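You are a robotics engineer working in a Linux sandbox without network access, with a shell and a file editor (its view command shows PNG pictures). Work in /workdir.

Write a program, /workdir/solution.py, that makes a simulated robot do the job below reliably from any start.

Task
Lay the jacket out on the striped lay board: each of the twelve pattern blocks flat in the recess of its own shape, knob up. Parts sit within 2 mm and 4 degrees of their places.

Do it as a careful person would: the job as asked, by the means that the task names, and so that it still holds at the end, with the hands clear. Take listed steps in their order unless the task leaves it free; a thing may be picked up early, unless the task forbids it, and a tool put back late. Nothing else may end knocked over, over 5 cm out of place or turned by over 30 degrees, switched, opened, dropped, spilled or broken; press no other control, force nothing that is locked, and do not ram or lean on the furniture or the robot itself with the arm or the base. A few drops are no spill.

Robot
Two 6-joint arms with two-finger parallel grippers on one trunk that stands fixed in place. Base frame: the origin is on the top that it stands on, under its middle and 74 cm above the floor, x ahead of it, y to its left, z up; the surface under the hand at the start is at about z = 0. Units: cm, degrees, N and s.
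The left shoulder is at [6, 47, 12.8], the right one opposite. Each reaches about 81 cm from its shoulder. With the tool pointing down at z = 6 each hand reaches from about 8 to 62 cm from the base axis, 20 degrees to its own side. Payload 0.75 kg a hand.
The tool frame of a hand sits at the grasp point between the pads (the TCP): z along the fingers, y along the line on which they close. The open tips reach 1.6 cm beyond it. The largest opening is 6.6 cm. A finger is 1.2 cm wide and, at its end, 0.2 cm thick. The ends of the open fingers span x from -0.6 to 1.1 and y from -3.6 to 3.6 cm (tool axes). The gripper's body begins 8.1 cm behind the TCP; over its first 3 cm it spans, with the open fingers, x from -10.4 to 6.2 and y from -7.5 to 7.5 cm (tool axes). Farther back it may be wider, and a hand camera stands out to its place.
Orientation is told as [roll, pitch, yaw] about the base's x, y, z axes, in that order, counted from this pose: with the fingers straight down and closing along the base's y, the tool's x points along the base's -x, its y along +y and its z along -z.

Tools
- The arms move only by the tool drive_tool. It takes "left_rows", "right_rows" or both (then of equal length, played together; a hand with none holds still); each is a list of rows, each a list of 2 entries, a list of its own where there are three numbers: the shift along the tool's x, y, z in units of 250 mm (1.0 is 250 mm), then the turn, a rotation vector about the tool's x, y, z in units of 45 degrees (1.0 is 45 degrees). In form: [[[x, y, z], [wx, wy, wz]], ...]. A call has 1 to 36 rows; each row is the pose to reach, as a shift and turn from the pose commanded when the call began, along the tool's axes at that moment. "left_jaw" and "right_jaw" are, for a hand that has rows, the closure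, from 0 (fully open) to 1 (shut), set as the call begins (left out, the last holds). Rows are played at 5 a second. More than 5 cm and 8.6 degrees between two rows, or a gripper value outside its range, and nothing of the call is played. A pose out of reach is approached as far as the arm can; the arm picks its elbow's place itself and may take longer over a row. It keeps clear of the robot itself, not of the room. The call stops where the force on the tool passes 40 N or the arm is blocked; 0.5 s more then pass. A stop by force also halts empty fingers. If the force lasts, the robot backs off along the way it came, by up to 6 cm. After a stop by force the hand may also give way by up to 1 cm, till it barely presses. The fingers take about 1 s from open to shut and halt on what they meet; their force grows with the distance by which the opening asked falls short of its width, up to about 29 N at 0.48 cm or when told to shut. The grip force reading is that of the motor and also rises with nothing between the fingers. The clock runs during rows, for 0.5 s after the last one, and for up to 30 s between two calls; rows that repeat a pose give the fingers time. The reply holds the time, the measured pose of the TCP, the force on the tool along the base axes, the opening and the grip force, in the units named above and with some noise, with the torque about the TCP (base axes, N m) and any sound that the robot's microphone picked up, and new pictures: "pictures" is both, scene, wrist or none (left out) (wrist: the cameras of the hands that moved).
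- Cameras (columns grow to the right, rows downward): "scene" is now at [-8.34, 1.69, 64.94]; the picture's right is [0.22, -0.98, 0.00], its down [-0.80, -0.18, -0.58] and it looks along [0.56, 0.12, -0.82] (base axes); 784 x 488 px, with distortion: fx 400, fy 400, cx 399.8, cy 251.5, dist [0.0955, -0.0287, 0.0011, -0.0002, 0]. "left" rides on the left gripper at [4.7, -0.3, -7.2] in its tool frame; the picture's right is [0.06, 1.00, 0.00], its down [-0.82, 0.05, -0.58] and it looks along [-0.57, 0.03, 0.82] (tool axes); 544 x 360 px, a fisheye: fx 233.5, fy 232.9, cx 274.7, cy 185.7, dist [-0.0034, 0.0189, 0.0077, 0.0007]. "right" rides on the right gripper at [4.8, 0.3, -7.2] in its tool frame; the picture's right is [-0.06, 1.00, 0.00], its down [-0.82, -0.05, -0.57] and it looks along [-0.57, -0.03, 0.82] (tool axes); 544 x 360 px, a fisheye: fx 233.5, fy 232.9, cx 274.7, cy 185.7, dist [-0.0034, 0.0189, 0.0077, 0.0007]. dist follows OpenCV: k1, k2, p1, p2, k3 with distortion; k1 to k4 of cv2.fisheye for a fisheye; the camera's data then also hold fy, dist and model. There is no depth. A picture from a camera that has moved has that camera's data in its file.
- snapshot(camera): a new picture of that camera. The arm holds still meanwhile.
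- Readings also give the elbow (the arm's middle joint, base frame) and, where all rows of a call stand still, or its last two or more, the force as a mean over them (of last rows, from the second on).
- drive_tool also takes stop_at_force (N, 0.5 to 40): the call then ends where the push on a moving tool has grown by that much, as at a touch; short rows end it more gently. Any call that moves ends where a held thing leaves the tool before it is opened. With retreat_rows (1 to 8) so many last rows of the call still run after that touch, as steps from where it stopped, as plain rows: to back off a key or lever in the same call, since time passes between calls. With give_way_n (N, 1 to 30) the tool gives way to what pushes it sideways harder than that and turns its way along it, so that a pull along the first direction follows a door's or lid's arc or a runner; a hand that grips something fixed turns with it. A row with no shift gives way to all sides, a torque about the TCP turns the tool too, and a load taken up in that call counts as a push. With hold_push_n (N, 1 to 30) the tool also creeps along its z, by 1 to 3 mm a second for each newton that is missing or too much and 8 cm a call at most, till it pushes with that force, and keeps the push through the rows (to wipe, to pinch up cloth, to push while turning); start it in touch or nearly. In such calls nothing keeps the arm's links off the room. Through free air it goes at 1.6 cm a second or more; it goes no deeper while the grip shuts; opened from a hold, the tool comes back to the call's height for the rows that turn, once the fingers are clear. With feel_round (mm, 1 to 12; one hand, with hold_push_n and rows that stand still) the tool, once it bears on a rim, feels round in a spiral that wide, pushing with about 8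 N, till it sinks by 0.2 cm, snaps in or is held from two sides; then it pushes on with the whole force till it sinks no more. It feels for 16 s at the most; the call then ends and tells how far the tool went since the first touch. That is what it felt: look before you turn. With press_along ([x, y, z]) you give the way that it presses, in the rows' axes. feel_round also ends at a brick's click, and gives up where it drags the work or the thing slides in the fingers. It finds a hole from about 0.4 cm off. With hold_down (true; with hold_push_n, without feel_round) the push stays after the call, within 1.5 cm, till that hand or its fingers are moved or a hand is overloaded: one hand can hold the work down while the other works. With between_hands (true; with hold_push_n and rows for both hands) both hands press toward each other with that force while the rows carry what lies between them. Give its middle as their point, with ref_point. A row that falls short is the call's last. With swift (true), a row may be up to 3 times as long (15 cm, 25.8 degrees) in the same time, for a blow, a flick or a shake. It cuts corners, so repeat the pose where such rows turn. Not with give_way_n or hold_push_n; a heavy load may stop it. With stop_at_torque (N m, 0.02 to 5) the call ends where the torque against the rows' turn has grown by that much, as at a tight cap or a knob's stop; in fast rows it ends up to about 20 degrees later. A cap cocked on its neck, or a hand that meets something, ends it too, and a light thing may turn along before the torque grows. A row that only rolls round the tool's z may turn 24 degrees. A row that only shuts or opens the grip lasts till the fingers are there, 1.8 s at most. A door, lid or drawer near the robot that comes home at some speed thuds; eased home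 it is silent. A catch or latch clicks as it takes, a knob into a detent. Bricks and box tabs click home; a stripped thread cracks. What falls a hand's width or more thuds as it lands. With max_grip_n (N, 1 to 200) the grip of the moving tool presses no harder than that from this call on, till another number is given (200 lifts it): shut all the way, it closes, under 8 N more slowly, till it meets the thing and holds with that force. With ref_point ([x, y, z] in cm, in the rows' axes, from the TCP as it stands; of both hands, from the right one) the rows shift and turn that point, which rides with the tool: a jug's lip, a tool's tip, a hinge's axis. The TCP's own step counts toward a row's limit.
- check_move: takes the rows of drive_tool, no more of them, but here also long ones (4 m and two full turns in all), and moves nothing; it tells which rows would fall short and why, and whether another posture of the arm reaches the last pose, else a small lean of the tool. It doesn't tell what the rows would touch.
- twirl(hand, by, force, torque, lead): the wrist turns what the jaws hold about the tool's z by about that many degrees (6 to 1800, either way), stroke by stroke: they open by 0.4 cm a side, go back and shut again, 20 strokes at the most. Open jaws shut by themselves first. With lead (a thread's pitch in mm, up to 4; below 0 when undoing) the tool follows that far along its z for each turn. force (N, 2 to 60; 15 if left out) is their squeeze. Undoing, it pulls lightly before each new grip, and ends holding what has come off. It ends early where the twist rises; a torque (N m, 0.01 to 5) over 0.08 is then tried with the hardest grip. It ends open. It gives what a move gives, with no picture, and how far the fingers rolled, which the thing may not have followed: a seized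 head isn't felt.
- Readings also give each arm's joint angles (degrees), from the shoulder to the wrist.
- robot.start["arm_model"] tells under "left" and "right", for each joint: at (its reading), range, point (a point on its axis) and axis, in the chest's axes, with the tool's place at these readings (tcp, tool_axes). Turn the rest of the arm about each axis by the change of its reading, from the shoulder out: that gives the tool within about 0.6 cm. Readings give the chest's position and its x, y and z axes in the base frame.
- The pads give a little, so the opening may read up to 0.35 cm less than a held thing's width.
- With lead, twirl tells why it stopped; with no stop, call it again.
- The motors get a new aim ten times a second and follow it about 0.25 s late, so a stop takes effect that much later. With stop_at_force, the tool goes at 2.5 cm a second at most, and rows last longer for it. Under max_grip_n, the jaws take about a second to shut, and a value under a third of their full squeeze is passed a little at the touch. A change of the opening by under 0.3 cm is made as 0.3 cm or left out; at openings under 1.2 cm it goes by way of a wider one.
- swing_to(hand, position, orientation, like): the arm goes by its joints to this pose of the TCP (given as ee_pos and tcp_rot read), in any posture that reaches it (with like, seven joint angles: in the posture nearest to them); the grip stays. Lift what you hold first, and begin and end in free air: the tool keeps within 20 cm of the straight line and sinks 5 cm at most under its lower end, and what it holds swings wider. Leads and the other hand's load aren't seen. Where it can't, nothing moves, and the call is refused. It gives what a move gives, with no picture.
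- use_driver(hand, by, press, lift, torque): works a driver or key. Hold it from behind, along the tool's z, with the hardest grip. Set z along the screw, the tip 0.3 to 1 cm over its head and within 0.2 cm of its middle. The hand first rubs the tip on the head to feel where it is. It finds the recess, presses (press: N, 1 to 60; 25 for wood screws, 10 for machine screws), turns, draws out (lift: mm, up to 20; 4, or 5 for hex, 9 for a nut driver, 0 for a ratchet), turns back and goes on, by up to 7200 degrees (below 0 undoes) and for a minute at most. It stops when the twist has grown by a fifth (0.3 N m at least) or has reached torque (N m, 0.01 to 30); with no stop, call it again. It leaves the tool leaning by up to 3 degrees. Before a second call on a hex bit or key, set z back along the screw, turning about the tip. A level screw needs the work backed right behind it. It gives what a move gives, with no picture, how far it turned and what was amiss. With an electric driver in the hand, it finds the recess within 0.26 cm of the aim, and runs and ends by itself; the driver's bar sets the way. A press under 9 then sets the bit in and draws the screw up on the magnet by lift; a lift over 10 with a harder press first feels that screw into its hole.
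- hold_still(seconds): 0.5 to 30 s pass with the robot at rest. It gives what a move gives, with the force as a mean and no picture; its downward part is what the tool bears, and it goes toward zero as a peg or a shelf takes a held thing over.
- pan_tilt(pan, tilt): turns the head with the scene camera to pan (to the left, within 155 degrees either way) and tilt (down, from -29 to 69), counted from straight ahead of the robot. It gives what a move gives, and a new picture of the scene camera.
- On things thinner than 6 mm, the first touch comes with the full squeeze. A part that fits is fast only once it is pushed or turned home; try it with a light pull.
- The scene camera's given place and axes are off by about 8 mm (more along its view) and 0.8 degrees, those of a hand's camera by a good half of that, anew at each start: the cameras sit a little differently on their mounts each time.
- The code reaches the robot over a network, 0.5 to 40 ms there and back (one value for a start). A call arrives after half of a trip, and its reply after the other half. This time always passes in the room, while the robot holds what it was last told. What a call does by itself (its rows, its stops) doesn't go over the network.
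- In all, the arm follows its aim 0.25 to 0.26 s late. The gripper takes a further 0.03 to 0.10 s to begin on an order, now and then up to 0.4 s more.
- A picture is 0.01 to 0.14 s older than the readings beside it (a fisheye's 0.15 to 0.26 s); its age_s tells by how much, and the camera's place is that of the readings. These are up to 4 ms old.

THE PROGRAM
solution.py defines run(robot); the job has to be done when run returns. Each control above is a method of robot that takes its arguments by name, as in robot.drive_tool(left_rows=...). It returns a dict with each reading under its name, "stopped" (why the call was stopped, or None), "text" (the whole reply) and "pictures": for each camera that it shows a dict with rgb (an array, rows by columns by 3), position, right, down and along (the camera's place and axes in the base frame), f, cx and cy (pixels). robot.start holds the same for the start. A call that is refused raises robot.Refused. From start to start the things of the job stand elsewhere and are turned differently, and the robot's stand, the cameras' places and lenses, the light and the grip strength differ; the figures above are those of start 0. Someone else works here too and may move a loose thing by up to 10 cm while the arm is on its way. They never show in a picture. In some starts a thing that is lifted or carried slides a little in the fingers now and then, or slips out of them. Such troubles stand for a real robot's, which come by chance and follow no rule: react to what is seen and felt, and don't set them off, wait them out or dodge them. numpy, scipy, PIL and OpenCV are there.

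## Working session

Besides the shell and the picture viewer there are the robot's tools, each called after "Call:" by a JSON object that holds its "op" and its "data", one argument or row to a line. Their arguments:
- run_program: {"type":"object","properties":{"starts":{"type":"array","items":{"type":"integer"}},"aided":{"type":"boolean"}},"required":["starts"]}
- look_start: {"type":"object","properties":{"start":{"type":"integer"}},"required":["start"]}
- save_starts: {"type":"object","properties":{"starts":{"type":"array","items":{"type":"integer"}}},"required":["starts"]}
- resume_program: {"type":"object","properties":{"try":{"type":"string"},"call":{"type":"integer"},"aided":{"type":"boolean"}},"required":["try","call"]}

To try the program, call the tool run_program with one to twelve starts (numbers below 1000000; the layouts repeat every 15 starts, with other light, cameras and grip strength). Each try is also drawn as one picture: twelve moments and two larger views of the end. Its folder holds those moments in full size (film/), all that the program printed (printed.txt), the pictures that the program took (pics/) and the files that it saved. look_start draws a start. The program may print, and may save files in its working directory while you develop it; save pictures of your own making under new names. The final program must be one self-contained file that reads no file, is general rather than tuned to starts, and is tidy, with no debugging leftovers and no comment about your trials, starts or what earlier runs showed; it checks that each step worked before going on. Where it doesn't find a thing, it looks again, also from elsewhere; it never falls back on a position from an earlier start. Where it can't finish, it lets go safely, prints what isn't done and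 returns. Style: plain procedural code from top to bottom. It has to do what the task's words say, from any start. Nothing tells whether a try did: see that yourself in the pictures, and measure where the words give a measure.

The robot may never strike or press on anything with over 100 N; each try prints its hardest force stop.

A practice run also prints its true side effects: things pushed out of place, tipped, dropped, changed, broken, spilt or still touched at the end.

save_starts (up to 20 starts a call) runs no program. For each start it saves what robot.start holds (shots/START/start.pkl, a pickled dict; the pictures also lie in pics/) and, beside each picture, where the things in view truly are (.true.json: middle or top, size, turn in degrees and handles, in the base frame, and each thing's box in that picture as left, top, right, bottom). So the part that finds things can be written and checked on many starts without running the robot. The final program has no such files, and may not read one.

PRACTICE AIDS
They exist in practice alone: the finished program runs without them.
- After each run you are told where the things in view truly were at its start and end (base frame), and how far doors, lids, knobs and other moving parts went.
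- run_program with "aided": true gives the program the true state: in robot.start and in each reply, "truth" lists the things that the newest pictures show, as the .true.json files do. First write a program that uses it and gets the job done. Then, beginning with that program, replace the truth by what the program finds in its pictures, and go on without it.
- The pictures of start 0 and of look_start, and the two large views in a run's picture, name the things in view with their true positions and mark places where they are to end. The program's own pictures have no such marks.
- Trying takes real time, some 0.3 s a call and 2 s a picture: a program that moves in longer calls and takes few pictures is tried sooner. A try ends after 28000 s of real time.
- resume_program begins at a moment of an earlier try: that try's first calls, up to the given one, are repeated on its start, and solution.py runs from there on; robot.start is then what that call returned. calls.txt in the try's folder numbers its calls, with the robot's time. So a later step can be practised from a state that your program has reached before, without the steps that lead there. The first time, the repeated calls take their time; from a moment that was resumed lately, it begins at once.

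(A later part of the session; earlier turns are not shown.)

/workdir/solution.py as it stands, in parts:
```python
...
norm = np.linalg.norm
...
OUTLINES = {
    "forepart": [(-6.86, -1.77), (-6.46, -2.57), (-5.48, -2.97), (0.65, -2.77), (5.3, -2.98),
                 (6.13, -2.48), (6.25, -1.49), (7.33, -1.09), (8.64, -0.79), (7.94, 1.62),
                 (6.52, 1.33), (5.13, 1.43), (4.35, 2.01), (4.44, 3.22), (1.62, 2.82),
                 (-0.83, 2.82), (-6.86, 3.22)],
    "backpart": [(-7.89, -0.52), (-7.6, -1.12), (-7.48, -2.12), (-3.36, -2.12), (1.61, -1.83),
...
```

View /tmp/m1019.png

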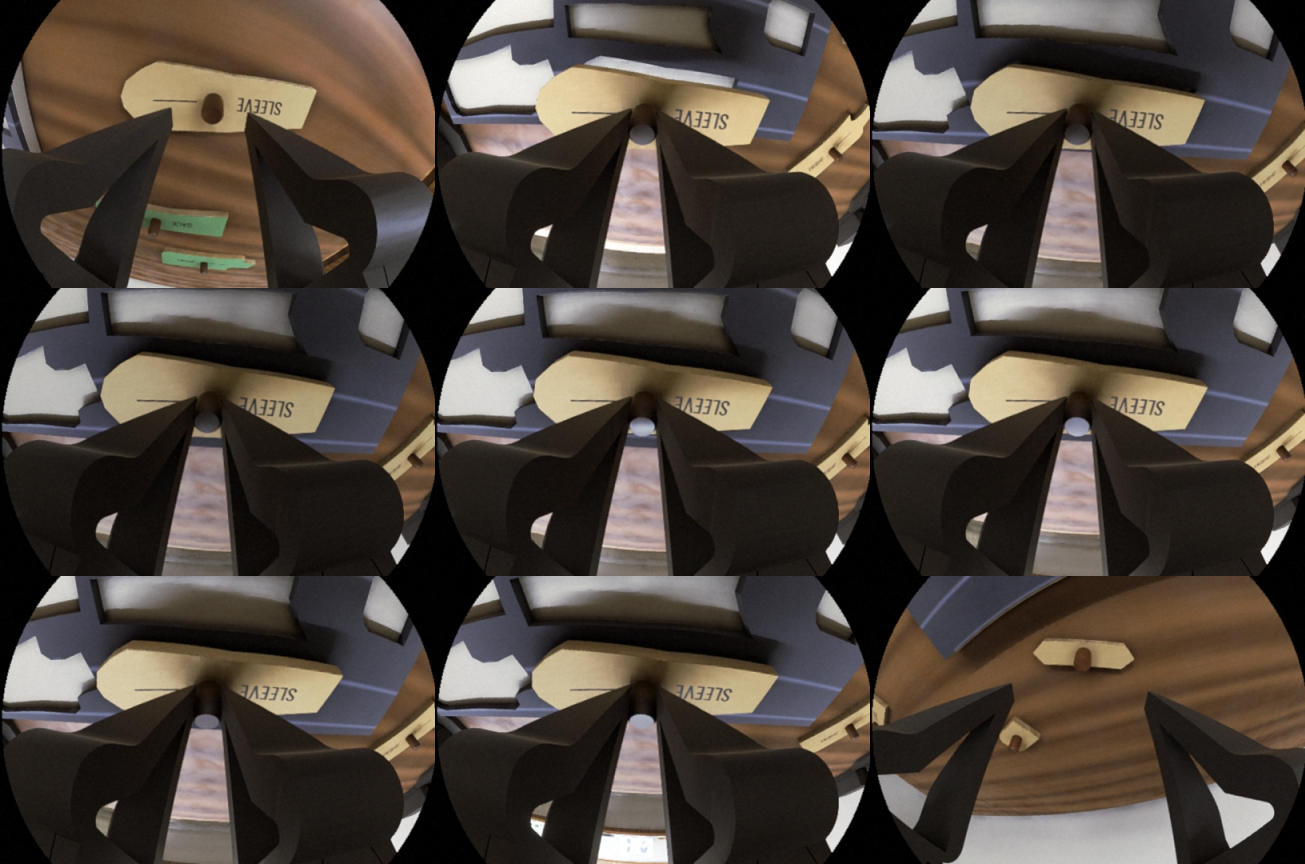

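Call:
{"op": "run_program", "data": {
  "starts": [1020,1021,1022,1023,1024,1025,1026,1027,1028,1029]
}}

```text
start 1020: the program ran to its end; ended at 836 s after 399 calls; force stops 0; side effects: none; picture: runs/022_start1020/film.png
truly, at the start (base frame, cm): lay board middle [27.0, 2.1, 1.2], turned -93.0 degrees; forepart block middle [29.1, -28.5, 1.4], turned 146.0 degrees; backpart block middle [52.4, 21.1, 1.4], turned -90.0 degrees; backpart block middle [43.5, -31.5, 1.4], turned 90.0 degrees; forepart block middle [17.3, 33.5, 1.4], turned 91.0 degrees; sleeve block middle [37.5, 32.2, 1.4], turned 14.0 degrees; undersleeve block middle [62.5, -36.5, 1.4], turned -154.0 degrees; collar block middle [58.7, 37.5, 1.4], turned 27.0 degrees; belt block middle [54.5, 7.6, 1.4], turned 174.0 degrees; undersleeve block middle [65.1, 23.7, 1.4], turned 166.0 degrees; sleeve block middle [65.0, -18.0, 1.4], turned 1.0 degrees; pocket block middle [53.1, -13.8, 1.4], turned 100.0 degrees; pocket block middle [69.7, 16.0, 1.4], turned 176.0 degrees
truly, at the end (base frame, cm): lay board middle [27.0, 2.1, 1.2], turned -93.0 degrees; forepart block middle [18.2, 12.7, 3.0], turned -93.0 degrees; backpart block middle [24.5, 12.3, 3.0], turned 87.0 degrees; backpart block middle [30.7, 12.0, 3.0], turned -93.0 degrees; forepart block middle [36.9, 11.6, 3.0], turned 87.0 degrees; sleeve block middle [16.5, -2.3, 3.0], turned 87.0 degrees; undersleeve block middle [21.3, -1.9, 3.0], turned -93.0 degrees; collar block middle [25.2, -1.4, 3.0], turned -93.0 degrees; belt block middle [28.5, -1.3, 3.0], turned 86.0 degrees; undersleeve block middle [32.1, -2.4, 3.0], turned 87.0 degrees; sleeve block middle [36.9, -3.4, 3.0], turned -93.0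 degrees; pocket block middle [29.8, -12.9, 3.0], turned 88.0 degrees; pocket block middle [22.5, -12.5, 3.0], turned -93.0 degrees
Taking stock, as the fingers missed the knob of the green sleeve.
All twelve blocks lie flat in their recesses.

start 1021: the program ran to its end; ended at 859 s after 424 calls; force stops 0; side effects: none; picture: runs/022_start1021/film.png
truly, at the start (base frame, cm): lay board middle [28.1, 2.9, 1.2], turned -171.0 degrees; forepart block middle [9.7, -30.7, 1.4], turned -26.0 degrees; backpart block middle [56.7, 16.1, 1.4], turned 106.0 degrees; backpart block middle [47.8, -32.3, 1.4], turned 84.0 degrees; forepart block middle [13.6, 26.6, 1.4], turned -16.0 degrees; sleeve block middle [29.9, 36.1, 1.4], turned -97.0 degrees; undersleeve block middle [57.5, -36.5, 1.4], turned -109.0 degrees; collar block middle [64.7, -1.4, 1.4], turned -23.0 degrees; belt block middle [40.8, -25.0, 1.4], turned 72.0 degrees; undersleeve block middle [57.5, 29.8, 1.4], turned -165.0 degrees; sleeve block middle [26.9, -25.3, 1.4], turned -132.0 degrees; pocket block middle [67.2, -21.6, 1.4], turned -10.0 degrees; pocket block middle [39.3, 24.8, 1.4], turned -169.0 degrees
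truly, at the end (base frame, cm): lay board middle [28.1, 2.9, 1.2], turned -171.0 degrees; forepart block middle [36.4, 13.8, 3.0], turned -171.0 degrees; backpart block middle [37.4, 7.5, 3.0], turned 9.0 degrees; backpart block middle [38.5, 1.4, 3.0], turned -171.0 degrees; forepart block middle [39.5, -4.9, 3.0], turned 9.0 degrees; sleeve block middle [21.5, 12.2, 3.0], turned 9.0 degrees; undersleeve block middle [23.1, 7.6, 3.0], turned -171.0 degrees; collar block middle [24.2, 3.9, 3.0], turned -171.0 degrees; belt block middle [25.1, 0.6, 3.0], turned -171.0 degrees; undersleeve block middle [24.7, -3.1, 3.0], turned 9.0 degrees; sleeve block middle [24.7, -8.0, 3.0], turned -171.0 degrees; pocket block middle [14.0, -3.0, 3.0], turned 9.0 degrees; pocket block middle [12.9, 4.1, 3.0], turned -171.0 degrees
All twelve blocks lie flat in their recesses.

start 1022: the program ran to its end; ended at 833 s after 433 calls; force stops 0; side effects: none; picture: runs/022_start1022/film.png
truly, at the start (base frame, cm): lay board middle [26.7, -6.2, 1.2], turned -1.0 degrees; forepart block middle [19.9, -35.6, 1.4], turned -38.0 degrees; backpart block middle [64.7, 24.7, 1.4], turned -4.0 degrees; backpart block middle [51.2, -27.3, 1.4], turned 178.0 degrees; forepart block middle [29.6, 23.0, 1.4], turned -15.0 degrees; sleeve block middle [48.7, 22.6, 1.4], turned 138.0 degrees; undersleeve block middle [48.8, -41.0, 1.4], turned -14.0 degrees; collar block middle [55.8, 2.3, 1.4], turned 60.0 degrees; belt block middle [67.5, -1.8, 1.4], turned 130.0 degrees; undersleeve block middle [47.0, 42.5, 1.4], turned 164.0 degrees; sleeve block middle [34.4, -29.9, 1.4], turned -107.0 degrees; pocket block middle [70.1, -13.0, 1.4], turned -78.0 degrees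; pocket block middle [57.5, 39.7, 1.4], turned -78.0 degrees
truly, at the end (base frame, cm): lay board middle [26.7, -6.2, 1.2], turned -1.0 degrees; forepart block middle [16.5, -15.4, 3.0], turned -2.0 degrees; backpart block middle [16.6, -9.0, 3.0], turned 179.0 degrees; backpart block middle [16.8, -2.8, 3.0], turned -1.0 degrees; forepart block middle [17.0, 3.5, 3.0], turned 179.0 degrees; sleeve block middle [31.5, -16.6, 3.0], turned 179.0 degrees; undersleeve block middle [30.8, -11.6, 3.0], turned -1.0 degrees; collar block middle [30.3, -7.9, 3.0], turned -2.0 degrees; belt block middle [29.9, -4.5, 3.0], turned 179.0 degrees; undersleeve block middle [31.0, -0.8, 3.0], turned 179.0 degrees; sleeve block middle [32.0, 4.0, 3.0], turned -1.0 degrees; pocket block middle [41.4, -10.0, 3.0], turned -1.0 degrees; pocket block middle [41.6, -3.0, 3.0], turned 179.0 degrees
All twelve blocks lie flat in their recesses.

start 1023: the program ran to its end; ended at 858 s after 400 calls; force stops 0; side effects: none; picture: runs/022_start1023/film.png
truly, at the start (base frame, cm): lay board middle [32.0, 15.0, 1.2], turned -90.0 degrees; forepart block middle [11.0, -16.6, 1.4], turned 172.0 degrees; backpart block middle [39.4, 48.9, 1.4], turned -82.0 degrees; backpart block middle [40.7, -23.8, 1.4], turned 109.0 degrees; forepart block middle [21.6, 47.4, 1.4], turned -85.0 degrees; sleeve block middle [30.1, 46.7, 1.4], turned -86.0 degrees; undersleeve block middle [53.8, -7.8, 1.4], turned 7.0 degrees; collar block middle [58.4, 30.0, 1.4], turned 115.0 degrees; belt block middle [56.0, 0.7, 1.4], turned -37.0 degrees; undersleeve block middle [57.5, 14.4, 1.4], turned 66.0 degrees; sleeve block middle [29.8, -18.0, 1.4], turned -89.0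 degrees; pocket block middle [50.4, 8.1, 1.4], turned -88.0 degrees; pocket block middle [50.4, 25.8, 1.4], turned -29.0 degrees
truly, at the end (base frame, cm): lay board middle [32.0, 15.0, 1.2], turned -90.0 degrees; forepart block middle [22.6, 25.0, 3.0], turned -90.0 degrees; backpart block middle [28.9, 24.9, 3.0], turned 90.0 degrees; backpart block middle [35.1, 25.0, 3.0], turned -90.0 degrees; forepart block middle [41.4, 25.0, 3.0], turned 90.0 degrees; sleeve block middle [21.8, 9.9, 3.0], turned 90.0 degrees; undersleeve block middle [26.6, 10.8, 3.0], turned -90.0 degrees; collar block middle [30.4, 11.4, 3.0], turned -90.0 degrees; belt block middle [33.7, 11.9, 3.0], turned 90.0 degrees; undersleeve block middle [37.4, 10.7, 3.0], turned 90.0 degrees; sleeve block middle [42.2, 10.1, 3.0], turned -90.0 degrees; pocket block middle [35.6, 0.2, 3.0], turned 90.0 degrees; pocket block middle [28.4, 0.3, 3.0], turned -90.0 degrees
All twelve blocks lie flat in their recesses.

start 1024: the program ran to its end; ended at 1037 s after 477 calls; force stops 0; side effects: none; picture: runs/022_start1024/film.png
truly, at the start (base frame, cm): lay board middle [29.4, -6.2, 1.2], turned 90.0 degrees; forepart block middle [24.4, -41.3, 1.4], turned -105.0 degrees; backpart block middle [45.2, 23.6, 1.4], turned -86.0 degrees; backpart block middle [51.0, -34.2, 1.4], turned 97.0 degrees; forepart block middle [18.0, 28.2, 1.4], turned 155.0 degrees; sleeve block middle [33.5, 31.3, 1.4], turned -83.0 degrees; undersleeve block middle [65.2, -34.4, 1.4], turned -180.0 degrees; collar block middle [58.2, -4.8, 1.4], turned 134.0 degrees; belt block middle [59.2, -20.4, 1.4], turned 18.0 degrees; undersleeve block middle [50.5, 37.8, 1.4], turned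 169.0 degrees; sleeve block middle [42.2, -40.8, 1.4], turned -91.0 degrees; pocket block middle [72.8, -8.8, 1.4], turned -160.0 degrees; pocket block middle [67.3, 17.8, 1.4], turned 148.0 degrees
truly, at the end (base frame, cm): lay board middle [29.4, -6.2, 1.2], turned 90.0 degrees; forepart block middle [38.9, -16.1, 3.0], turned 90.0 degrees; backpart block middle [32.5, -16.2, 3.0], turned -90.0 degrees; backpart block middle [26.3, -16.2, 3.0], turned 90.0 degrees; forepart block middle [20.1, -16.3, 3.0], turned -90.0 degrees; sleeve block middle [39.7, -1.2, 3.0], turned -90.0 degrees; undersleeve block middle [34.9, -2.0, 3.0], turned 90.0 degrees; collar block middle [31.0, -2.5, 3.0], turned 90.0 degrees; belt block middle [27.8, -3.0, 3.0], turned 90.0 degrees; undersleeve block middle [24.0, -2.1, 3.0], turned -90.0 degrees; sleeve block middle [19.3, -1.3, 3.0], turned 91.0 degrees; pocket block middle [33.0, 8.7, 3.0], turned 90.0 degrees; pocket block middle [25.8, 8.5, 3.0], turned -90.0 degrees
Taking stock, as the tan pocket isn't where it was seen.
Taking stock, as the tan pocket isn't where it was seen.
Taking stock, as the right arm stopped short (stopped in row 15 (right hand): the held thing left the tool; the commanded pose is now the measured one).
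All twelve blocks lie flat in their recesses.

start 1025: the program ran to its end; ended at 877 s after 421 calls; force stops 0; side effects: none; picture: runs/022_start1025/film.png
truly, at the start (base frame, cm): lay board middle [32.1, -8.3, 1.2], turned -84.0 degrees; forepart block middle [22.2, -40.3, 1.4], turned 87.0 degrees; backpart block middle [46.9, 23.2, 1.4], turned -114.0 degrees; backpart block middle [45.6, -39.1, 1.4], turned 97.0 degrees; forepart block middle [26.2, 24.0, 1.4], turned -85.0 degrees; sleeve block middle [35.2, 20.9, 1.4], turned -82.0 degrees; undersleeve block middle [53.1, -33.6, 1.4], turned -91.0 degrees; collar block middle [55.9, -19.8, 1.4], turned -1.0 degrees; belt block middle [65.4, -37.5, 1.4], turned 155.0 degrees; undersleeve block middle [65.4, 25.6, 1.4], turned -139.0 degrees; sleeve block middle [30.4, -37.7, 1.4], turned -87.0 degrees; pocket block middle [64.2, -46.7, 1.4], turned -154.0 degrees; pocket block middle [60.5, 5.4, 1.4], turned -109.0 degrees
truly, at the end (base frame, cm): lay board middle [32.0, -8.2, 1.2], turned -84.0 degrees; forepart block middle [21.8, 0.9, 3.0], turned -84.0 degrees; backpart block middle [28.0, 1.4, 3.0], turned 96.0 degrees; backpart block middle [34.1, 2.0, 3.0], turned -84.0 degrees; forepart block middle [40.5, 2.6, 3.0], turned 96.0 degrees; sleeve block middle [22.4, -14.2, 3.0], turned 96.0 degrees; undersleeve block middle [27.1, -12.9, 3.0], turned -84.0 degrees; collar block middle [30.9, -11.9, 3.0], turned -84.0 degrees; belt block middle [34.1, -11.2, 3.0], turned 96.0 degrees; undersleeve block middle [37.8, -12.0, 3.0], turned 96.0 degrees; sleeve block middle [42.7, -12.1, 3.0], turned -84.0 degrees; pocket block middle [37.2, -22.6, 3.0], turned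 96.0 degrees; pocket block middle [30.0, -23.3, 3.0], turned -84.0 degrees
All twelve blocks lie flat in their recesses.

start 1026: the program ran to its end; ended at 766 s after 375 calls; force stops 0; side effects: none; picture: runs/022_start1026/film.png
truly, at the start (base frame, cm): lay board middle [27.2, -4.6, 1.2], turned 10.0 degrees; forepart block middle [31.5, -44.5, 1.4], turned -63.0 degrees; backpart block middle [42.9, 24.7, 1.4], turned -88.0 degrees; backpart block middle [70.6, -30.3, 1.4], turned -95.0 degrees; forepart block middle [16.8, 25.3, 1.4], turned 136.0 degrees; sleeve block middle [30.3, 25.9, 1.4], turned -95.0 degrees; undersleeve block middle [56.8, -46.5, 1.4], turned -17.0 degrees; collar block middle [63.4, -9.1, 1.4], turned 9.0 degrees; belt block middle [61.5, 0.2, 1.4], turned 25.0 degrees; undersleeve block middle [54.4, 30.6, 1.4], turned 122.0 degrees; sleeve block middle [30.1, -31.0, 1.4], turned 172.0 degrees; pocket block middle [43.9, -34.9, 1.4], turned -61.0 degrees; pocket block middle [55.2, 8.4, 1.4], turned 164.0 degrees
truly, at the end (base frame, cm): lay board middle [27.1, -4.6, 1.2], turned 10.0 degrees; forepart block middle [19.0, -15.7, 3.0], turned 10.0 degrees; backpart block middle [17.9, -9.4, 3.0], turned -170.0 degrees; backpart block middle [16.7, -3.2, 3.0], turned 10.0 degrees; forepart block middle [15.7, 2.9, 3.0], turned -170.0 degrees; sleeve block middle [33.9, -13.8, 3.0], turned -170.0 degrees; undersleeve block middle [32.3, -9.1, 3.0], turned 10.0 degrees; collar block middle [31.0, -5.4, 3.0], turned 10.0 degrees; belt block middle [30.0, -2.3, 3.0], turned 10.0 degrees; undersleeve block middle [30.3, 1.4, 3.0], turned -170.0 degrees; sleeve block middle [30.3, 6.4, 3.0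], turned 10.0 degrees; pocket block middle [42.3, -5.5, 3.0], turned 10.0 degrees; pocket block middle [41.1, 1.6, 3.0], turned -170.0 degrees
All twelve blocks lie flat in their recesses.

start 1027: the program ran to its end; ended at 958 s after 470 calls; force stops 0; side effects: none; picture: runs/022_start1027/film.png
truly, at the start (base frame, cm): lay board middle [27.0, -5.0, 1.2], turned -90.0 degrees; forepart block middle [12.8, -33.4, 1.4], turned 178.0 degrees; backpart block middle [22.9, 37.0, 1.4], turned -56.0 degrees; backpart block middle [33.6, -35.7, 1.4], turned 91.0 degrees; forepart block middle [6.3, 23.6, 1.4], turned 8.0 degrees; sleeve block middle [39.2, 24.2, 1.4], turned 151.0 degrees; undersleeve block middle [54.3, -38.6, 1.4], turned -111.0 degrees; collar block middle [57.6, -15.4, 1.4], turned -32.0 degrees; belt block middle [46.5, -9.6, 1.4], turned 120.0 degrees; undersleeve block middle [61.8, 10.4, 1.4], turned -93.0 degrees; sleeve block middle [24.9, -34.4, 1.4], turned -94.0 degrees; pocket block middle [49.5, -27.0, 1.4], turned -78.0 degrees; pocket block middle [46.5, 8.5, 1.4], turned 88.0 degrees
truly, at the end (base frame, cm): lay board middle [26.3, -4.9, 1.2], turned -90.0 degrees; forepart block middle [16.9, 5.1, 3.0], turned -90.0 degrees; backpart block middle [23.1, 5.0, 3.0], turned 90.0 degrees; backpart block middle [29.4, 5.1, 3.0], turned -90.0 degrees; forepart block middle [35.7, 5.1, 3.0], turned 90.0 degrees; sleeve block middle [16.2, -10.0, 3.0], turned 90.0 degrees; undersleeve block middle [20.9, -9.1, 3.0], turned -90.0 degrees; collar block middle [24.8, -8.4, 3.0], turned -90.0 degrees; belt block middle [28.0, -8.1, 3.0], turned 90.0 degrees; undersleeve block middle [31.7, -9.1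, 3.0], turned 91.0 degrees; sleeve block middle [36.5, -9.9, 3.0], turned -90.0 degrees; pocket block middle [22.8, -19.7, 3.0], turned -90.0 degrees; pocket block middle [29.9, -19.7, 3.0], turned 90.0 degrees
The green undersleeve is out of its recess.
All twelve blocks lie flat in their recesses.

start 1028: the program ran to its end; ended at 783 s after 388 calls; force stops 0; side effects: none; picture: runs/022_start1028/film.png
truly, at the start (base frame, cm): lay board middle [27.8, -3.7, 1.2], turned 0.0 degrees; forepart block middle [17.3, -26.9, 1.4], turned -39.0 degrees; backpart block middle [59.4, 26.0, 1.4], turned 42.0 degrees; backpart block middle [40.7, -23.1, 1.4], turned -180.0 degrees; forepart block middle [12.7, 23.4, 1.4], turned -156.0 degrees; sleeve block middle [28.8, 21.2, 1.4], turned -93.0 degrees; undersleeve block middle [55.6, -30.0, 1.4], turned -58.0 degrees; collar block middle [41.2, 24.4, 1.4], turned 34.0 degrees; belt block middle [56.8, -3.8, 1.4], turned 0.0 degrees; undersleeve block middle [27.1, 43.1, 1.4], turned 3.0 degrees; sleeve block middle [37.4, -35.5, 1.4], turned -147.0 degrees; pocket block middle [63.4, -26.7, 1.4], turned -94.0 degrees; pocket block middle [57.1, 5.5, 1.4], turned 26.0 degrees
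truly, at the end (base frame, cm): lay board middle [27.8, -3.7, 1.2], turned 0.0 degrees; forepart block middle [17.8, -13.0, 3.0], turned 0.0 degrees; backpart block middle [17.8, -6.7, 3.0], turned 180.0 degrees; backpart block middle [17.8, -0.5, 3.0], turned 0.0 degrees; forepart block middle [17.8, 5.7, 3.0], turned -180.0 degrees; sleeve block middle [32.8, -13.9, 3.0], turned 180.0 degrees; undersleeve block middle [32.1, -9.1, 3.0], turned 0.0 degrees; collar block middle [31.5, -5.3, 3.0], turned 0.0 degrees; belt block middle [31.0, -2.0, 3.0], turned 0.0 degrees; undersleeve block middle [32.0, 1.7, 3.0], turned 180.0 degrees; sleeve block middle [32.8, 6.6, 3.0], turned 0.0 degrees; pocket block middle [42.5, -7.3, 3.0], turned 0.0 degrees; pocket block middle [42.6, -0.1, 3.0], turned 180.0 degrees
All twelve blocks lie flat in their recesses.

start 1029: the program ran to its end; ended at 874 s after 439 calls; force stops 0; side effects: none; picture: runs/022_start1029/film.png
truly, at the start (base frame, cm): lay board middle [28.5, 7.6, 1.2], turned -168.0 degrees; forepart block middle [13.2, -19.5, 1.4], turned -45.0 degrees; backpart block middle [45.8, 45.6, 1.4], turned -90.0 degrees; backpart block middle [43.9, -21.5, 1.4], turned 88.0 degrees; forepart block middle [32.8, 55.0, 1.4], turned 76.0 degrees; sleeve block middle [30.0, 35.4, 1.4], turned 163.0 degrees; undersleeve block middle [55.8, -23.3, 1.4], turned 36.0 degrees; collar block middle [58.4, 39.4, 1.4], turned -170.0 degrees; belt block middle [64.1, -2.8, 1.4], turned -91.0 degrees; undersleeve block middle [60.7, 26.9, 1.4], turned -27.0 degrees; sleeve block middle [33.3, -19.6, 1.4], turned -112.0 degrees; pocket block middle [58.8, -10.2, 1.4], turned -167.0 degrees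; pocket block middle [55.6, 16.4, 1.4], turned 134.0 degrees
truly, at the end (base frame, cm): lay board middle [28.5, 7.5, 1.2], turned -168.0 degrees; forepart block middle [36.3, 18.8, 3.0], turned -168.0 degrees; backpart block middle [37.6, 12.7, 3.0], turned 12.0 degrees; backpart block middle [38.9, 6.7, 3.0], turned -167.0 degrees; forepart block middle [40.4, 0.5, 3.0], turned 13.0 degrees; sleeve block middle [21.5, 16.5, 3.0], turned 12.0 degrees; undersleeve block middle [23.3, 11.9, 3.0], turned -168.0 degrees; collar block middle [24.6, 8.4, 3.0], turned -168.0 degrees; belt block middle [25.8, 5.2, 3.0], turned 12.0 degrees; undersleeve block middle [25.6, 1.4, 3.0], turned 13.0 degrees; sleeve block middle [25.8, -3.6, 3.0], turned -168.0 degrees; pocket block middle [13.3, 7.9, 3.0], turned -168.0 degrees; pocket block middle [14.8, 0.8, 3.0], turned 12.0 degrees
The green undersleeve is out of its recess.
All twelve blocks lie flat in their recesses.
```

```bash
cd /workdir && md5sum solution.py && cat > dev/measure.py <<'EOF'
import sys, numpy as np
sys.path.insert(0,'/workdir')
import solution as S
names="forepart backpart backpart forepart sleeve undersleeve collar belt undersleeve sleeve pocket pocket".split()
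D={
1020:((27.0,2.1,-93),[(18.2,12.7,-93),(24.5,12.3,87),(30.7,12.0,-93),(36.9,11.6,87),(16.5,-2.3,87),(21.3,-1.9,-93),(25.2,-1.4,-93),(28.5,-1.3,86),(32.1,-2.4,87),(36.9,-3.4,-93),(29.8,-12.9,88),(22.5,-12.5,-93)]),
1021:((28.1,2.9,-171),[(36.4,13.8,-171),(37.4,7.5,9),(38.5,1.4,-171),(39.5,-4.9,9),(21.5,12.2,9),(23.1,7.6,-171),(24.2,3.9,-171),(25.1,0.6,-171),(24.7,-3.1,9),(24.7,-8.0,-171),(14.0,-3.0,9),(12.9,4.1,-171)]),
1022:((26.7,-6.2,-1),[(16.5,-15.4,-2),(16.6,-9.0,179),(16.8,-2.8,-1),(17.0,3.5,179),(31.5,-16.6,179),(30.8,-11.6,-1),(30.3,-7.9,-2),(29.9,-4.5,179),(31.0,-0.8,179),(32.0,4.0,-1),(41.4,-10.0,-1),(41.6,-3.0,179)]),
1023:((32.0,15.0,-90),[(22.6,25.0,-90),(28.9,24.9,90),(35.1,25.0,-90),(41.4,25.0,90),(21.8,9.9,90),(26.6,10.8,-90),(30.4,11.4,-90),(33.7,11.9,90),(37.4,10.7,90),(42.2,10.1,-90),(35.6,0.2,90),(28.4,0.3,-90)]),
1024:((29.4,-6.2,90),[(38.9,-16.1,90),(32.5,-16.2,-90),(26.3,-16.2,90),(20.1,-16.3,-90),(39.7,-1.2,-90),(34.9,-2.0,90),(31.0,-2.5,90),(27.8,-3.0,90),(24.0,-2.1,-90),(19.3,-1.3,91),(33.0,8.7,90),(25.8,8.5,-90)]),
1025:((32.0,-8.2,-84),[(21.8,0.9,-84),(28.0,1.4,96),(34.1,2.0,-84),(40.5,2.6,96),(22.4,-14.2,96),(27.1,-12.9,-84),(30.9,-11.9,-84),(34.1,-11.2,96),(37.8,-12.0,96),(42.7,-12.1,-84),(37.2,-22.6,96),(30.0,-23.3,-84)]),
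1026:((27.1,-4.6,10),[(19.0,-15.7,10),(17.9,-9.4,-170),(16.7,-3.2,10),(15.7,2.9,-170),(33.9,-13.8,-170),(32.3,-9.1,10),(31.0,-5.4,10),(30.0,-2.3,10),(30.3,1.4,-170),(30.3,6.4,10),(42.3,-5.5,10),(41.1,1.6,-170)]),
1027:((26.3,-4.9,-90),[(16.9,5.1,-90),(23.1,5.0,90),(29.4,5.1,-90),(35.7,5.1,90),(16.2,-10.0,90),(20.9,-9.1,-90),(24.8,-8.4,-90),(28.0,-8.1,90),(31.7,-9.1,91),(36.5,-9.9,-90),(22.8,-19.7,-90),(29.9,-19.7,90)]),
1028:((27.8,-3.7,0),[(17.8,-13.0,0),(17.8,-6.7,180),(17.8,-0.5,0),(17.8,5.7,-180),(32.8,-13.9,180),(32.1,-9.1,0),(31.5,-5.3,0),(31.0,-2.0,0),(32.0,1.7,180),(32.8,6.6,0),(42.5,-7.3,0),(42.6,-0.1,180)]),
1029:((28.5,7.5,-168),[(36.3,18.8,-168),(37.6,12.7,12),(38.9,6.7,-167),(40.4,0.5,13),(21.5,16.5,12),(23.3,11.9,-168),(24.6,8.4,-168),(25.8,5.2,12),(25.6,1.4,13),(25.8,-3.6,-168),(13.3,7.9,-168),(14.8,0.8,12)]),
}
R=lambda d:np.array([[np.cos(np.radians(d)),-np.sin(np.radians(d))],[np.sin(np.radians(d)),np.cos(np.radians(d))]])
places=[]
for paint,shape,mir,at,turns in S.RECESSES:
    o=np.array(S.OUTLINES[shape])*[1,-1 if mir else 1]
    o=o@R(turns[0]).T
    places.append((shape,np.array(at)+(o.min(0)+o.max(0))/2))
    print(paint,shape,places[-1][1].round(2))
for s,(b,bl) in D.items():
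    P=np.array(bl,float)
    def err(dx,dy,dyaw):
        Q=(P[:,:2]-np.array(b[:2])-[dx,dy])@R(b[2]+dyaw)
        idx=[min((k for k in range(12) if places[k][0]==n),key=lambda k:np.linalg.norm(q-places[k][1])) for n,q in zip(names,Q)]
        assert len(set(idx))==12
        return np.array([np.linalg.norm(q-places[k][1]) for q,k in zip(Q,idx)])
    raw=err(0,0,0)
    best=min(((dx,dy,dw) for dx in np.linspace(-.05,.05,5) for dy in np.linspace(-.05,.05,5) for dw in np.linspace(-.5,.5,21)),key=lambda a:(err(*a)**2).sum())
    yaw=np.abs((P[:,2]-b[2]+90)%180-90).max()
    print(s,'worst mm: as listed %.1f, board pose fitted within its rounding %.1f (dyaw %.2f); worst turn %d deg'%(raw.max()*10,err(*best).max()*10,best[2],yaw))
EOF
python3 dev/measure.py; for s in 1020 1024 1027 1029; do echo == $s; cat runs/022_start$s/printed.txt; grep -n "pan_tilt" runs/022_start$s/calls.txt | cut -d: -f2 | tr '\n' ';'; echo; done; md5sum solution.py
```

```text
77cd7dd38230eee290c214f5dc2b9dab  solution.py
tan forepart [-9.98 -9.39]
green forepart [-8.2  9.1]
green backpart [-9.98 -3.11]
tan backpart [-10.27   2.7 ]
tan sleeve [  5.   -10.18]
green sleeve [5.4  9.91]
green undersleeve [ 4.19 -5.4 ]
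tan undersleeve [4.46 5.25]
tan collar [ 3.6  -1.61]
tan belt [3.19 1.67]
tan pocket [14.78  3.57]
tan pocket [14.77 -3.6 ]
1020 worst mm: as listed 18.3, board pose fitted within its rounding 17.1 (dyaw 0.40); worst turn 1 deg
1021 worst mm: as listed 18.8, board pose fitted within its rounding 17.6 (dyaw 0.50); worst turn 0 deg
1022 worst mm: as listed 17.2, board pose fitted within its rounding 16.2 (dyaw 0.35); worst turn 1 deg
1023 worst mm: as listed 18.2, board pose fitted within its rounding 17.0 (dyaw 0.50); worst turn 0 deg
1024 worst mm: as listed 19.1, board pose fitted within its rounding 17.9 (dyaw 0.50); worst turn 1 deg
1025 worst mm: as listed 17.2, board pose fitted within its rounding 16.2 (dyaw 0.35); worst turn 0 deg
1026 worst mm: as listed 17.4, board pose fitted within its rounding 16.3 (dyaw 0.50); worst turn 0 deg
1027 worst mm: as listed 18.2, board pose fitted within its rounding 17.0 (dyaw 0.50); worst turn 1 deg
1028 worst mm: as listed 18.2, board pose fitted within its rounding 17.0 (dyaw 0.50); worst turn 0 deg
1029 worst mm: as listed 19.9, board pose fitted within its rounding 18.8 (dyaw 0.50); worst turn 1 deg
== 1020
Taking stock, as the fingers missed the knob of the green sleeve.
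All twelve blocks lie flat in their recesses.
3 4.3 s pan_tilt;29 83.8 s pan_tilt;275 580.6 s pan_tilt;399 836.0 s pan_tilt;
== 1024
Taking stock, as the tan pocket isn't where it was seen.
Taking stock, as the tan pocket isn't where it was seen.
Taking stock, as the right arm stopped short (stopped in row 15 (right hand): the held thing left the tool; the commanded pose is now the measured one).
All twelve blocks lie flat in their recesses.
3 4.4 s pan_tilt;28 82.4 s pan_tilt;350 724.2 s pan_tilt;351 725.7 s pan_tilt;352 727.4 s pan_tilt;353 729.7 s pan_tilt;354 732.3 s pan_tilt;355 735.4 s pan_tilt;364 759.8 s pan_tilt;365 761.2 s pan_tilt;366 762.9 s pan_tilt;367 765.2 s pan_tilt;368 767.7 s pan_tilt;369 770.9 s pan_tilt;370 774.1 s pan_tilt;371 775.5 s pan_tilt;372 777.3 s pan_tilt;373 779.5 s pan_tilt;374 782.0 s pan_tilt;375 785.2 s pan_tilt;407 855.8 s pan_tilt;477 1037.0 s pan_tilt;
== 1027
The green undersleeve is out of its recess.
All twelve blocks lie flat in their recesses.
3 4.3 s pan_tilt;28 82.2 s pan_tilt;416 852.7 s pan_tilt;417 853.8 s pan_tilt;418 855.7 s pan_tilt;470 958.1 s pan_tilt;
== 1029
The green undersleeve is out of its recess.
All twelve blocks lie flat in their recesses.
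3 4.7 s pan_tilt;29 82.0 s pan_tilt;389 793.3 s pan_tilt;439 874.0 s pan_tilt;
77cd7dd38230eee290c214f5dc2b9dab  solution.py
```

View /workdir/runs/022_start1027/film.png

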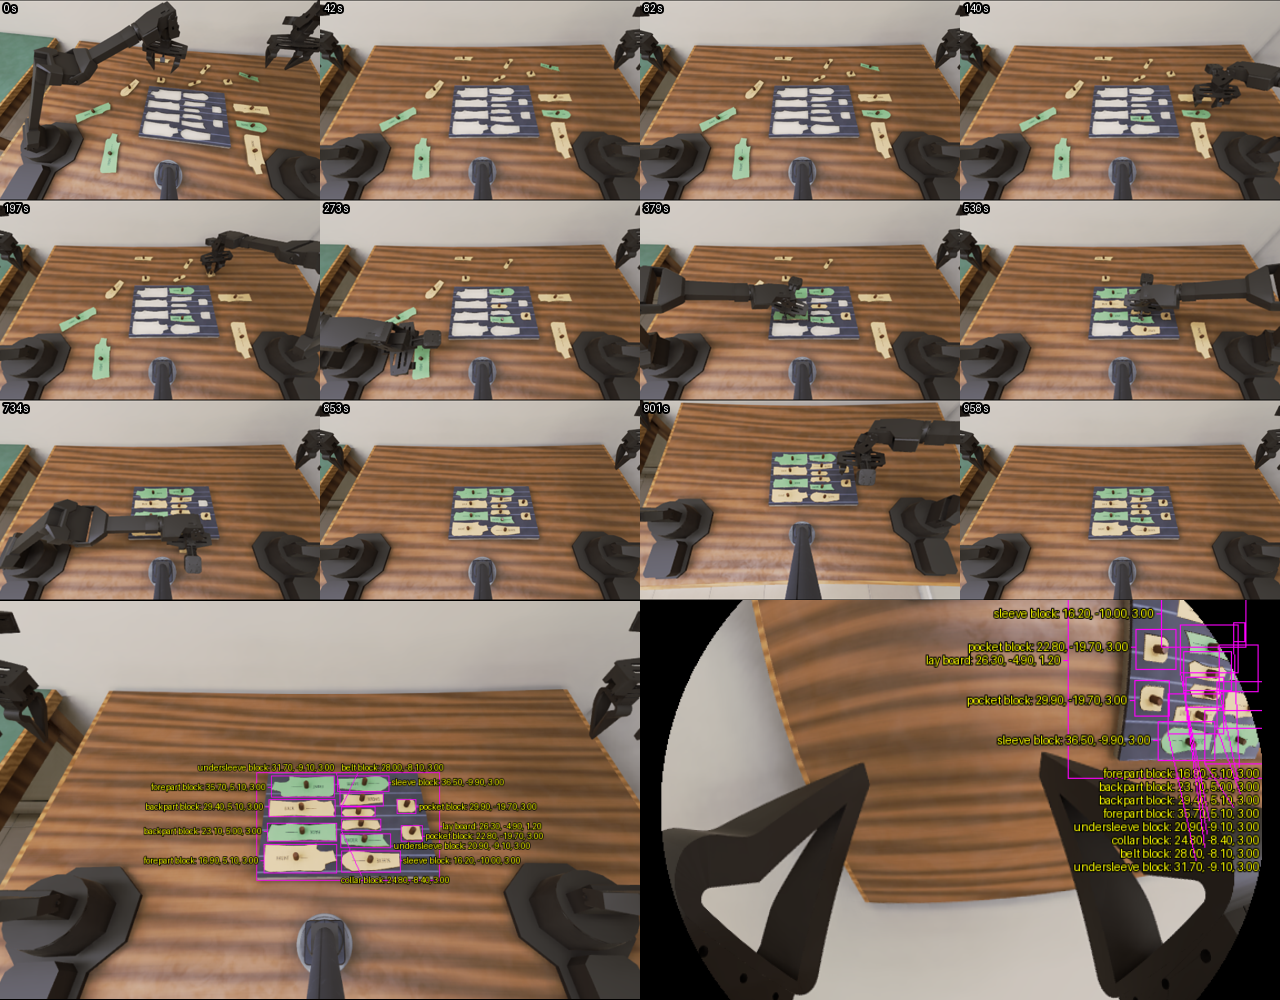

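View /workdir/runs/022_start1024/film.png

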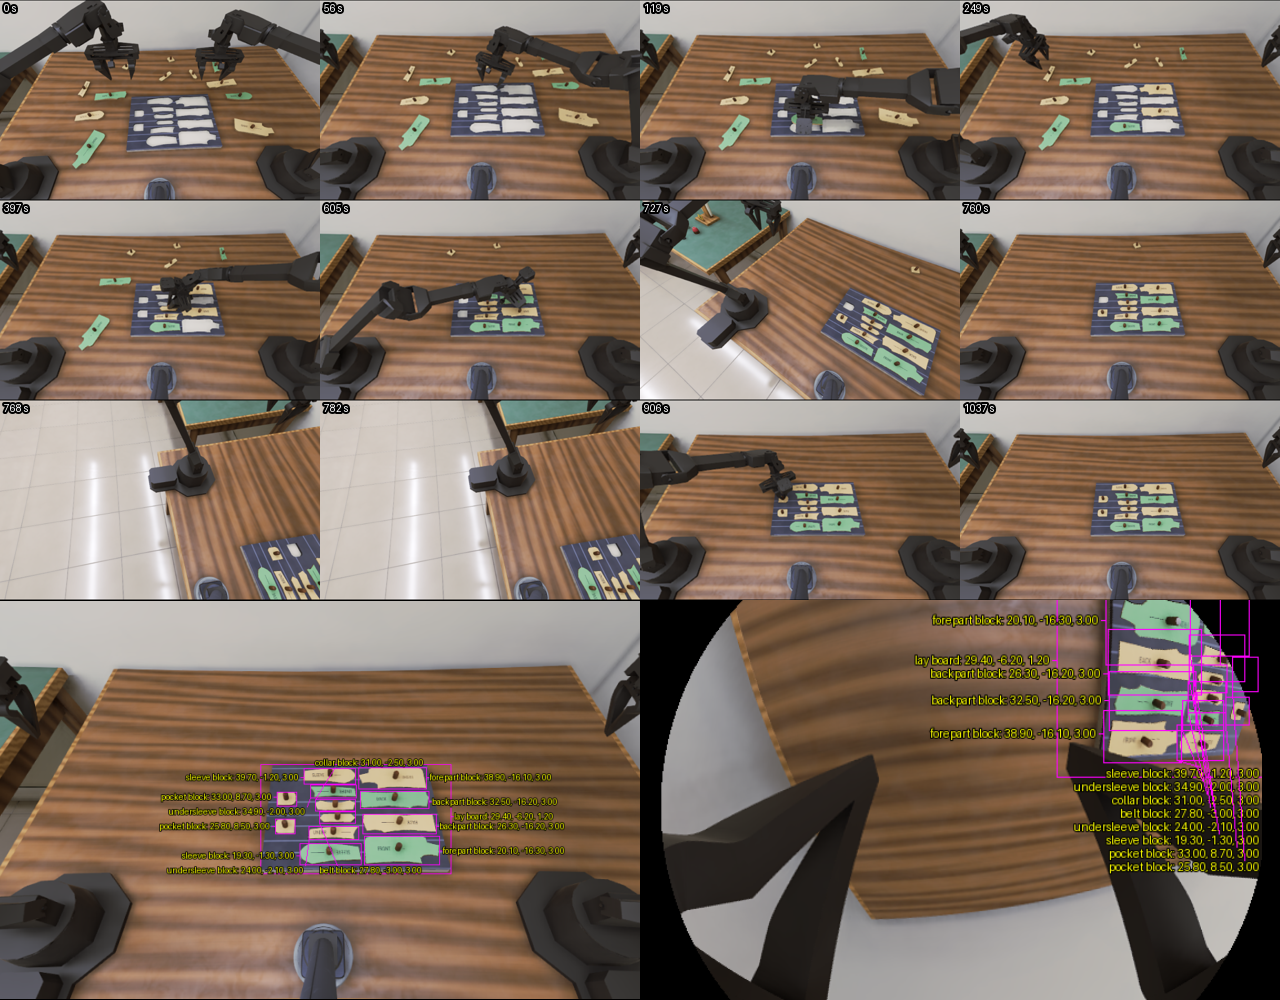

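```bash
cd /workdir && grep -n "mirror" solution.py; sed -n "/^def build_kind/,/^def /p;/^def make_kind/,/^def /p;/^def build_seats/,/^def /p" solution.py
```

```text
51:# The recesses: paint and shape of the block, whether the shape is mirrored, where its knob
226:    for paint, shape, mirrored, (x, y), turns in RECESSES:
228:        if mirrored:
def build_seats():
    """One entry for each recess. The block that belongs in it is called its kind."""
    seats = []
    for paint, shape, mirrored, (x, y), turns in RECESSES:
        outline = np.array(OUTLINES[shape])
        if mirrored:
            outline = outline[::-1] * [-1, 1]
        kind = {"name": f"{paint} {shape}", "paint": paint, "outline": outline,
                "edge": edge_points(outline, 0.15), "radius": norm(outline, axis=1).max()}
        poses = [level_pose(x, y, PLATE - RECESS_DEPTH, turn * DEG) for turn in turns]
        recess = placed(poses[0], at_height(grown(outline, RECESS_PLAY), 0))[:, :2]
        seats.append({"kind": kind, "poses": poses, "recess": recess,
                      "edge": edge_points(recess, 0.25), "block": None})
    return seats


# ---------------------------------------------------------------- pictures

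def project(view, points):
```

```bash
cd /workdir && sed -i 's/\*\[1,-1 if mir else 1\]/*[-1 if mir else 1,1]/' dev/measure.py && python3 dev/measure.py; md5sum solution.py dev/final_a.py; for r in 020 021 022; do for d in runs/${r}_*; do cmp -s $d/solution.py solution.py || echo "differs $d"; grep -v "^All twelve" $d/printed.txt | cut -c1-130 | sed "s|^|${d##*start}: |"; done; done
```

```text
tan forepart [-9.98 -9.39]
green forepart [-9.98  9.34]
green backpart [-9.98 -3.11]
tan backpart [-9.98  3.06]
tan sleeve [  5.   -10.18]
green sleeve [ 4.99 10.14]
green undersleeve [ 4.19 -5.4 ]
tan undersleeve [4.2  5.37]
tan collar [ 3.6  -1.61]
tan belt [3.19 1.67]
tan pocket [14.78  3.57]
tan pocket [14.77 -3.6 ]
1020 worst mm: as listed 1.5, board pose fitted within its rounding 1.4 (dyaw -0.25); worst turn 1 deg
1021 worst mm: as listed 1.9, board pose fitted within its rounding 1.5 (dyaw 0.05); worst turn 0 deg
1022 worst mm: as listed 2.2, board pose fitted within its rounding 1.5 (dyaw -0.35); worst turn 1 deg
1023 worst mm: as listed 1.1, board pose fitted within its rounding 1.1 (dyaw 0.05); worst turn 0 deg
1024 worst mm: as listed 1.4, board pose fitted within its rounding 1.2 (dyaw 0.20); worst turn 1 deg
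1025 worst mm: as listed 2.7, board pose fitted within its rounding 1.4 (dyaw -0.35); worst turn 0 deg
1026 worst mm: as listed 1.8, board pose fitted within its rounding 1.4 (dyaw 0.20); worst turn 0 deg
1027 worst mm: as listed 1.5, board pose fitted within its rounding 1.3 (dyaw 0.15); worst turn 1 deg
1028 worst mm: as listed 1.6, board pose fitted within its rounding 1.3 (dyaw -0.10); worst turn 0 deg
1029 worst mm: as listed 2.0, board pose fitted within its rounding 1.5 (dyaw 0.35); worst turn 1 deg
77cd7dd38230eee290c214f5dc2b9dab  solution.py
77cd7dd38230eee290c214f5dc2b9dab  dev/final_a.py
1005: Taking stock, as the tan forepart doesn't go into its recess.
1008: Taking stock, as the tan forepart doesn't lie flat in its recess.
1009: Taking stock, as the left arm stopped short (stopped in row 7 (left hand): the held thing left the tool; the commanded pose is now
1013: Taking stock, as the tan belt doesn't go into its recess.
1018: Taking stock, as the left arm stopped short (stopped in row 6 (left hand): the held thing left the tool; the commanded pose is now
1019: Taking stock, as the left arm stopped short (stopped in row 6 (left hand): the held thing left the tool; the commanded pose is now
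1019: Taking stock, as the left arm stopped short (stopped in row 7 (left hand): the held thing left the tool; the commanded pose is now
1019: Taking stock, as the board isn't where it was seen.
1020: Taking stock, as the fingers missed the knob of the green sleeve.
1024: Taking stock, as the tan pocket isn't where it was seen.
1024: Taking stock, as the tan pocket isn't where it was seen.
1024: Taking stock, as the right arm stopped short (stopped in row 15 (right hand): the held thing left the tool; the commanded pose is 
1027: The green undersleeve is out of its recess.
1029: The green undersleeve is out of its recess.
```

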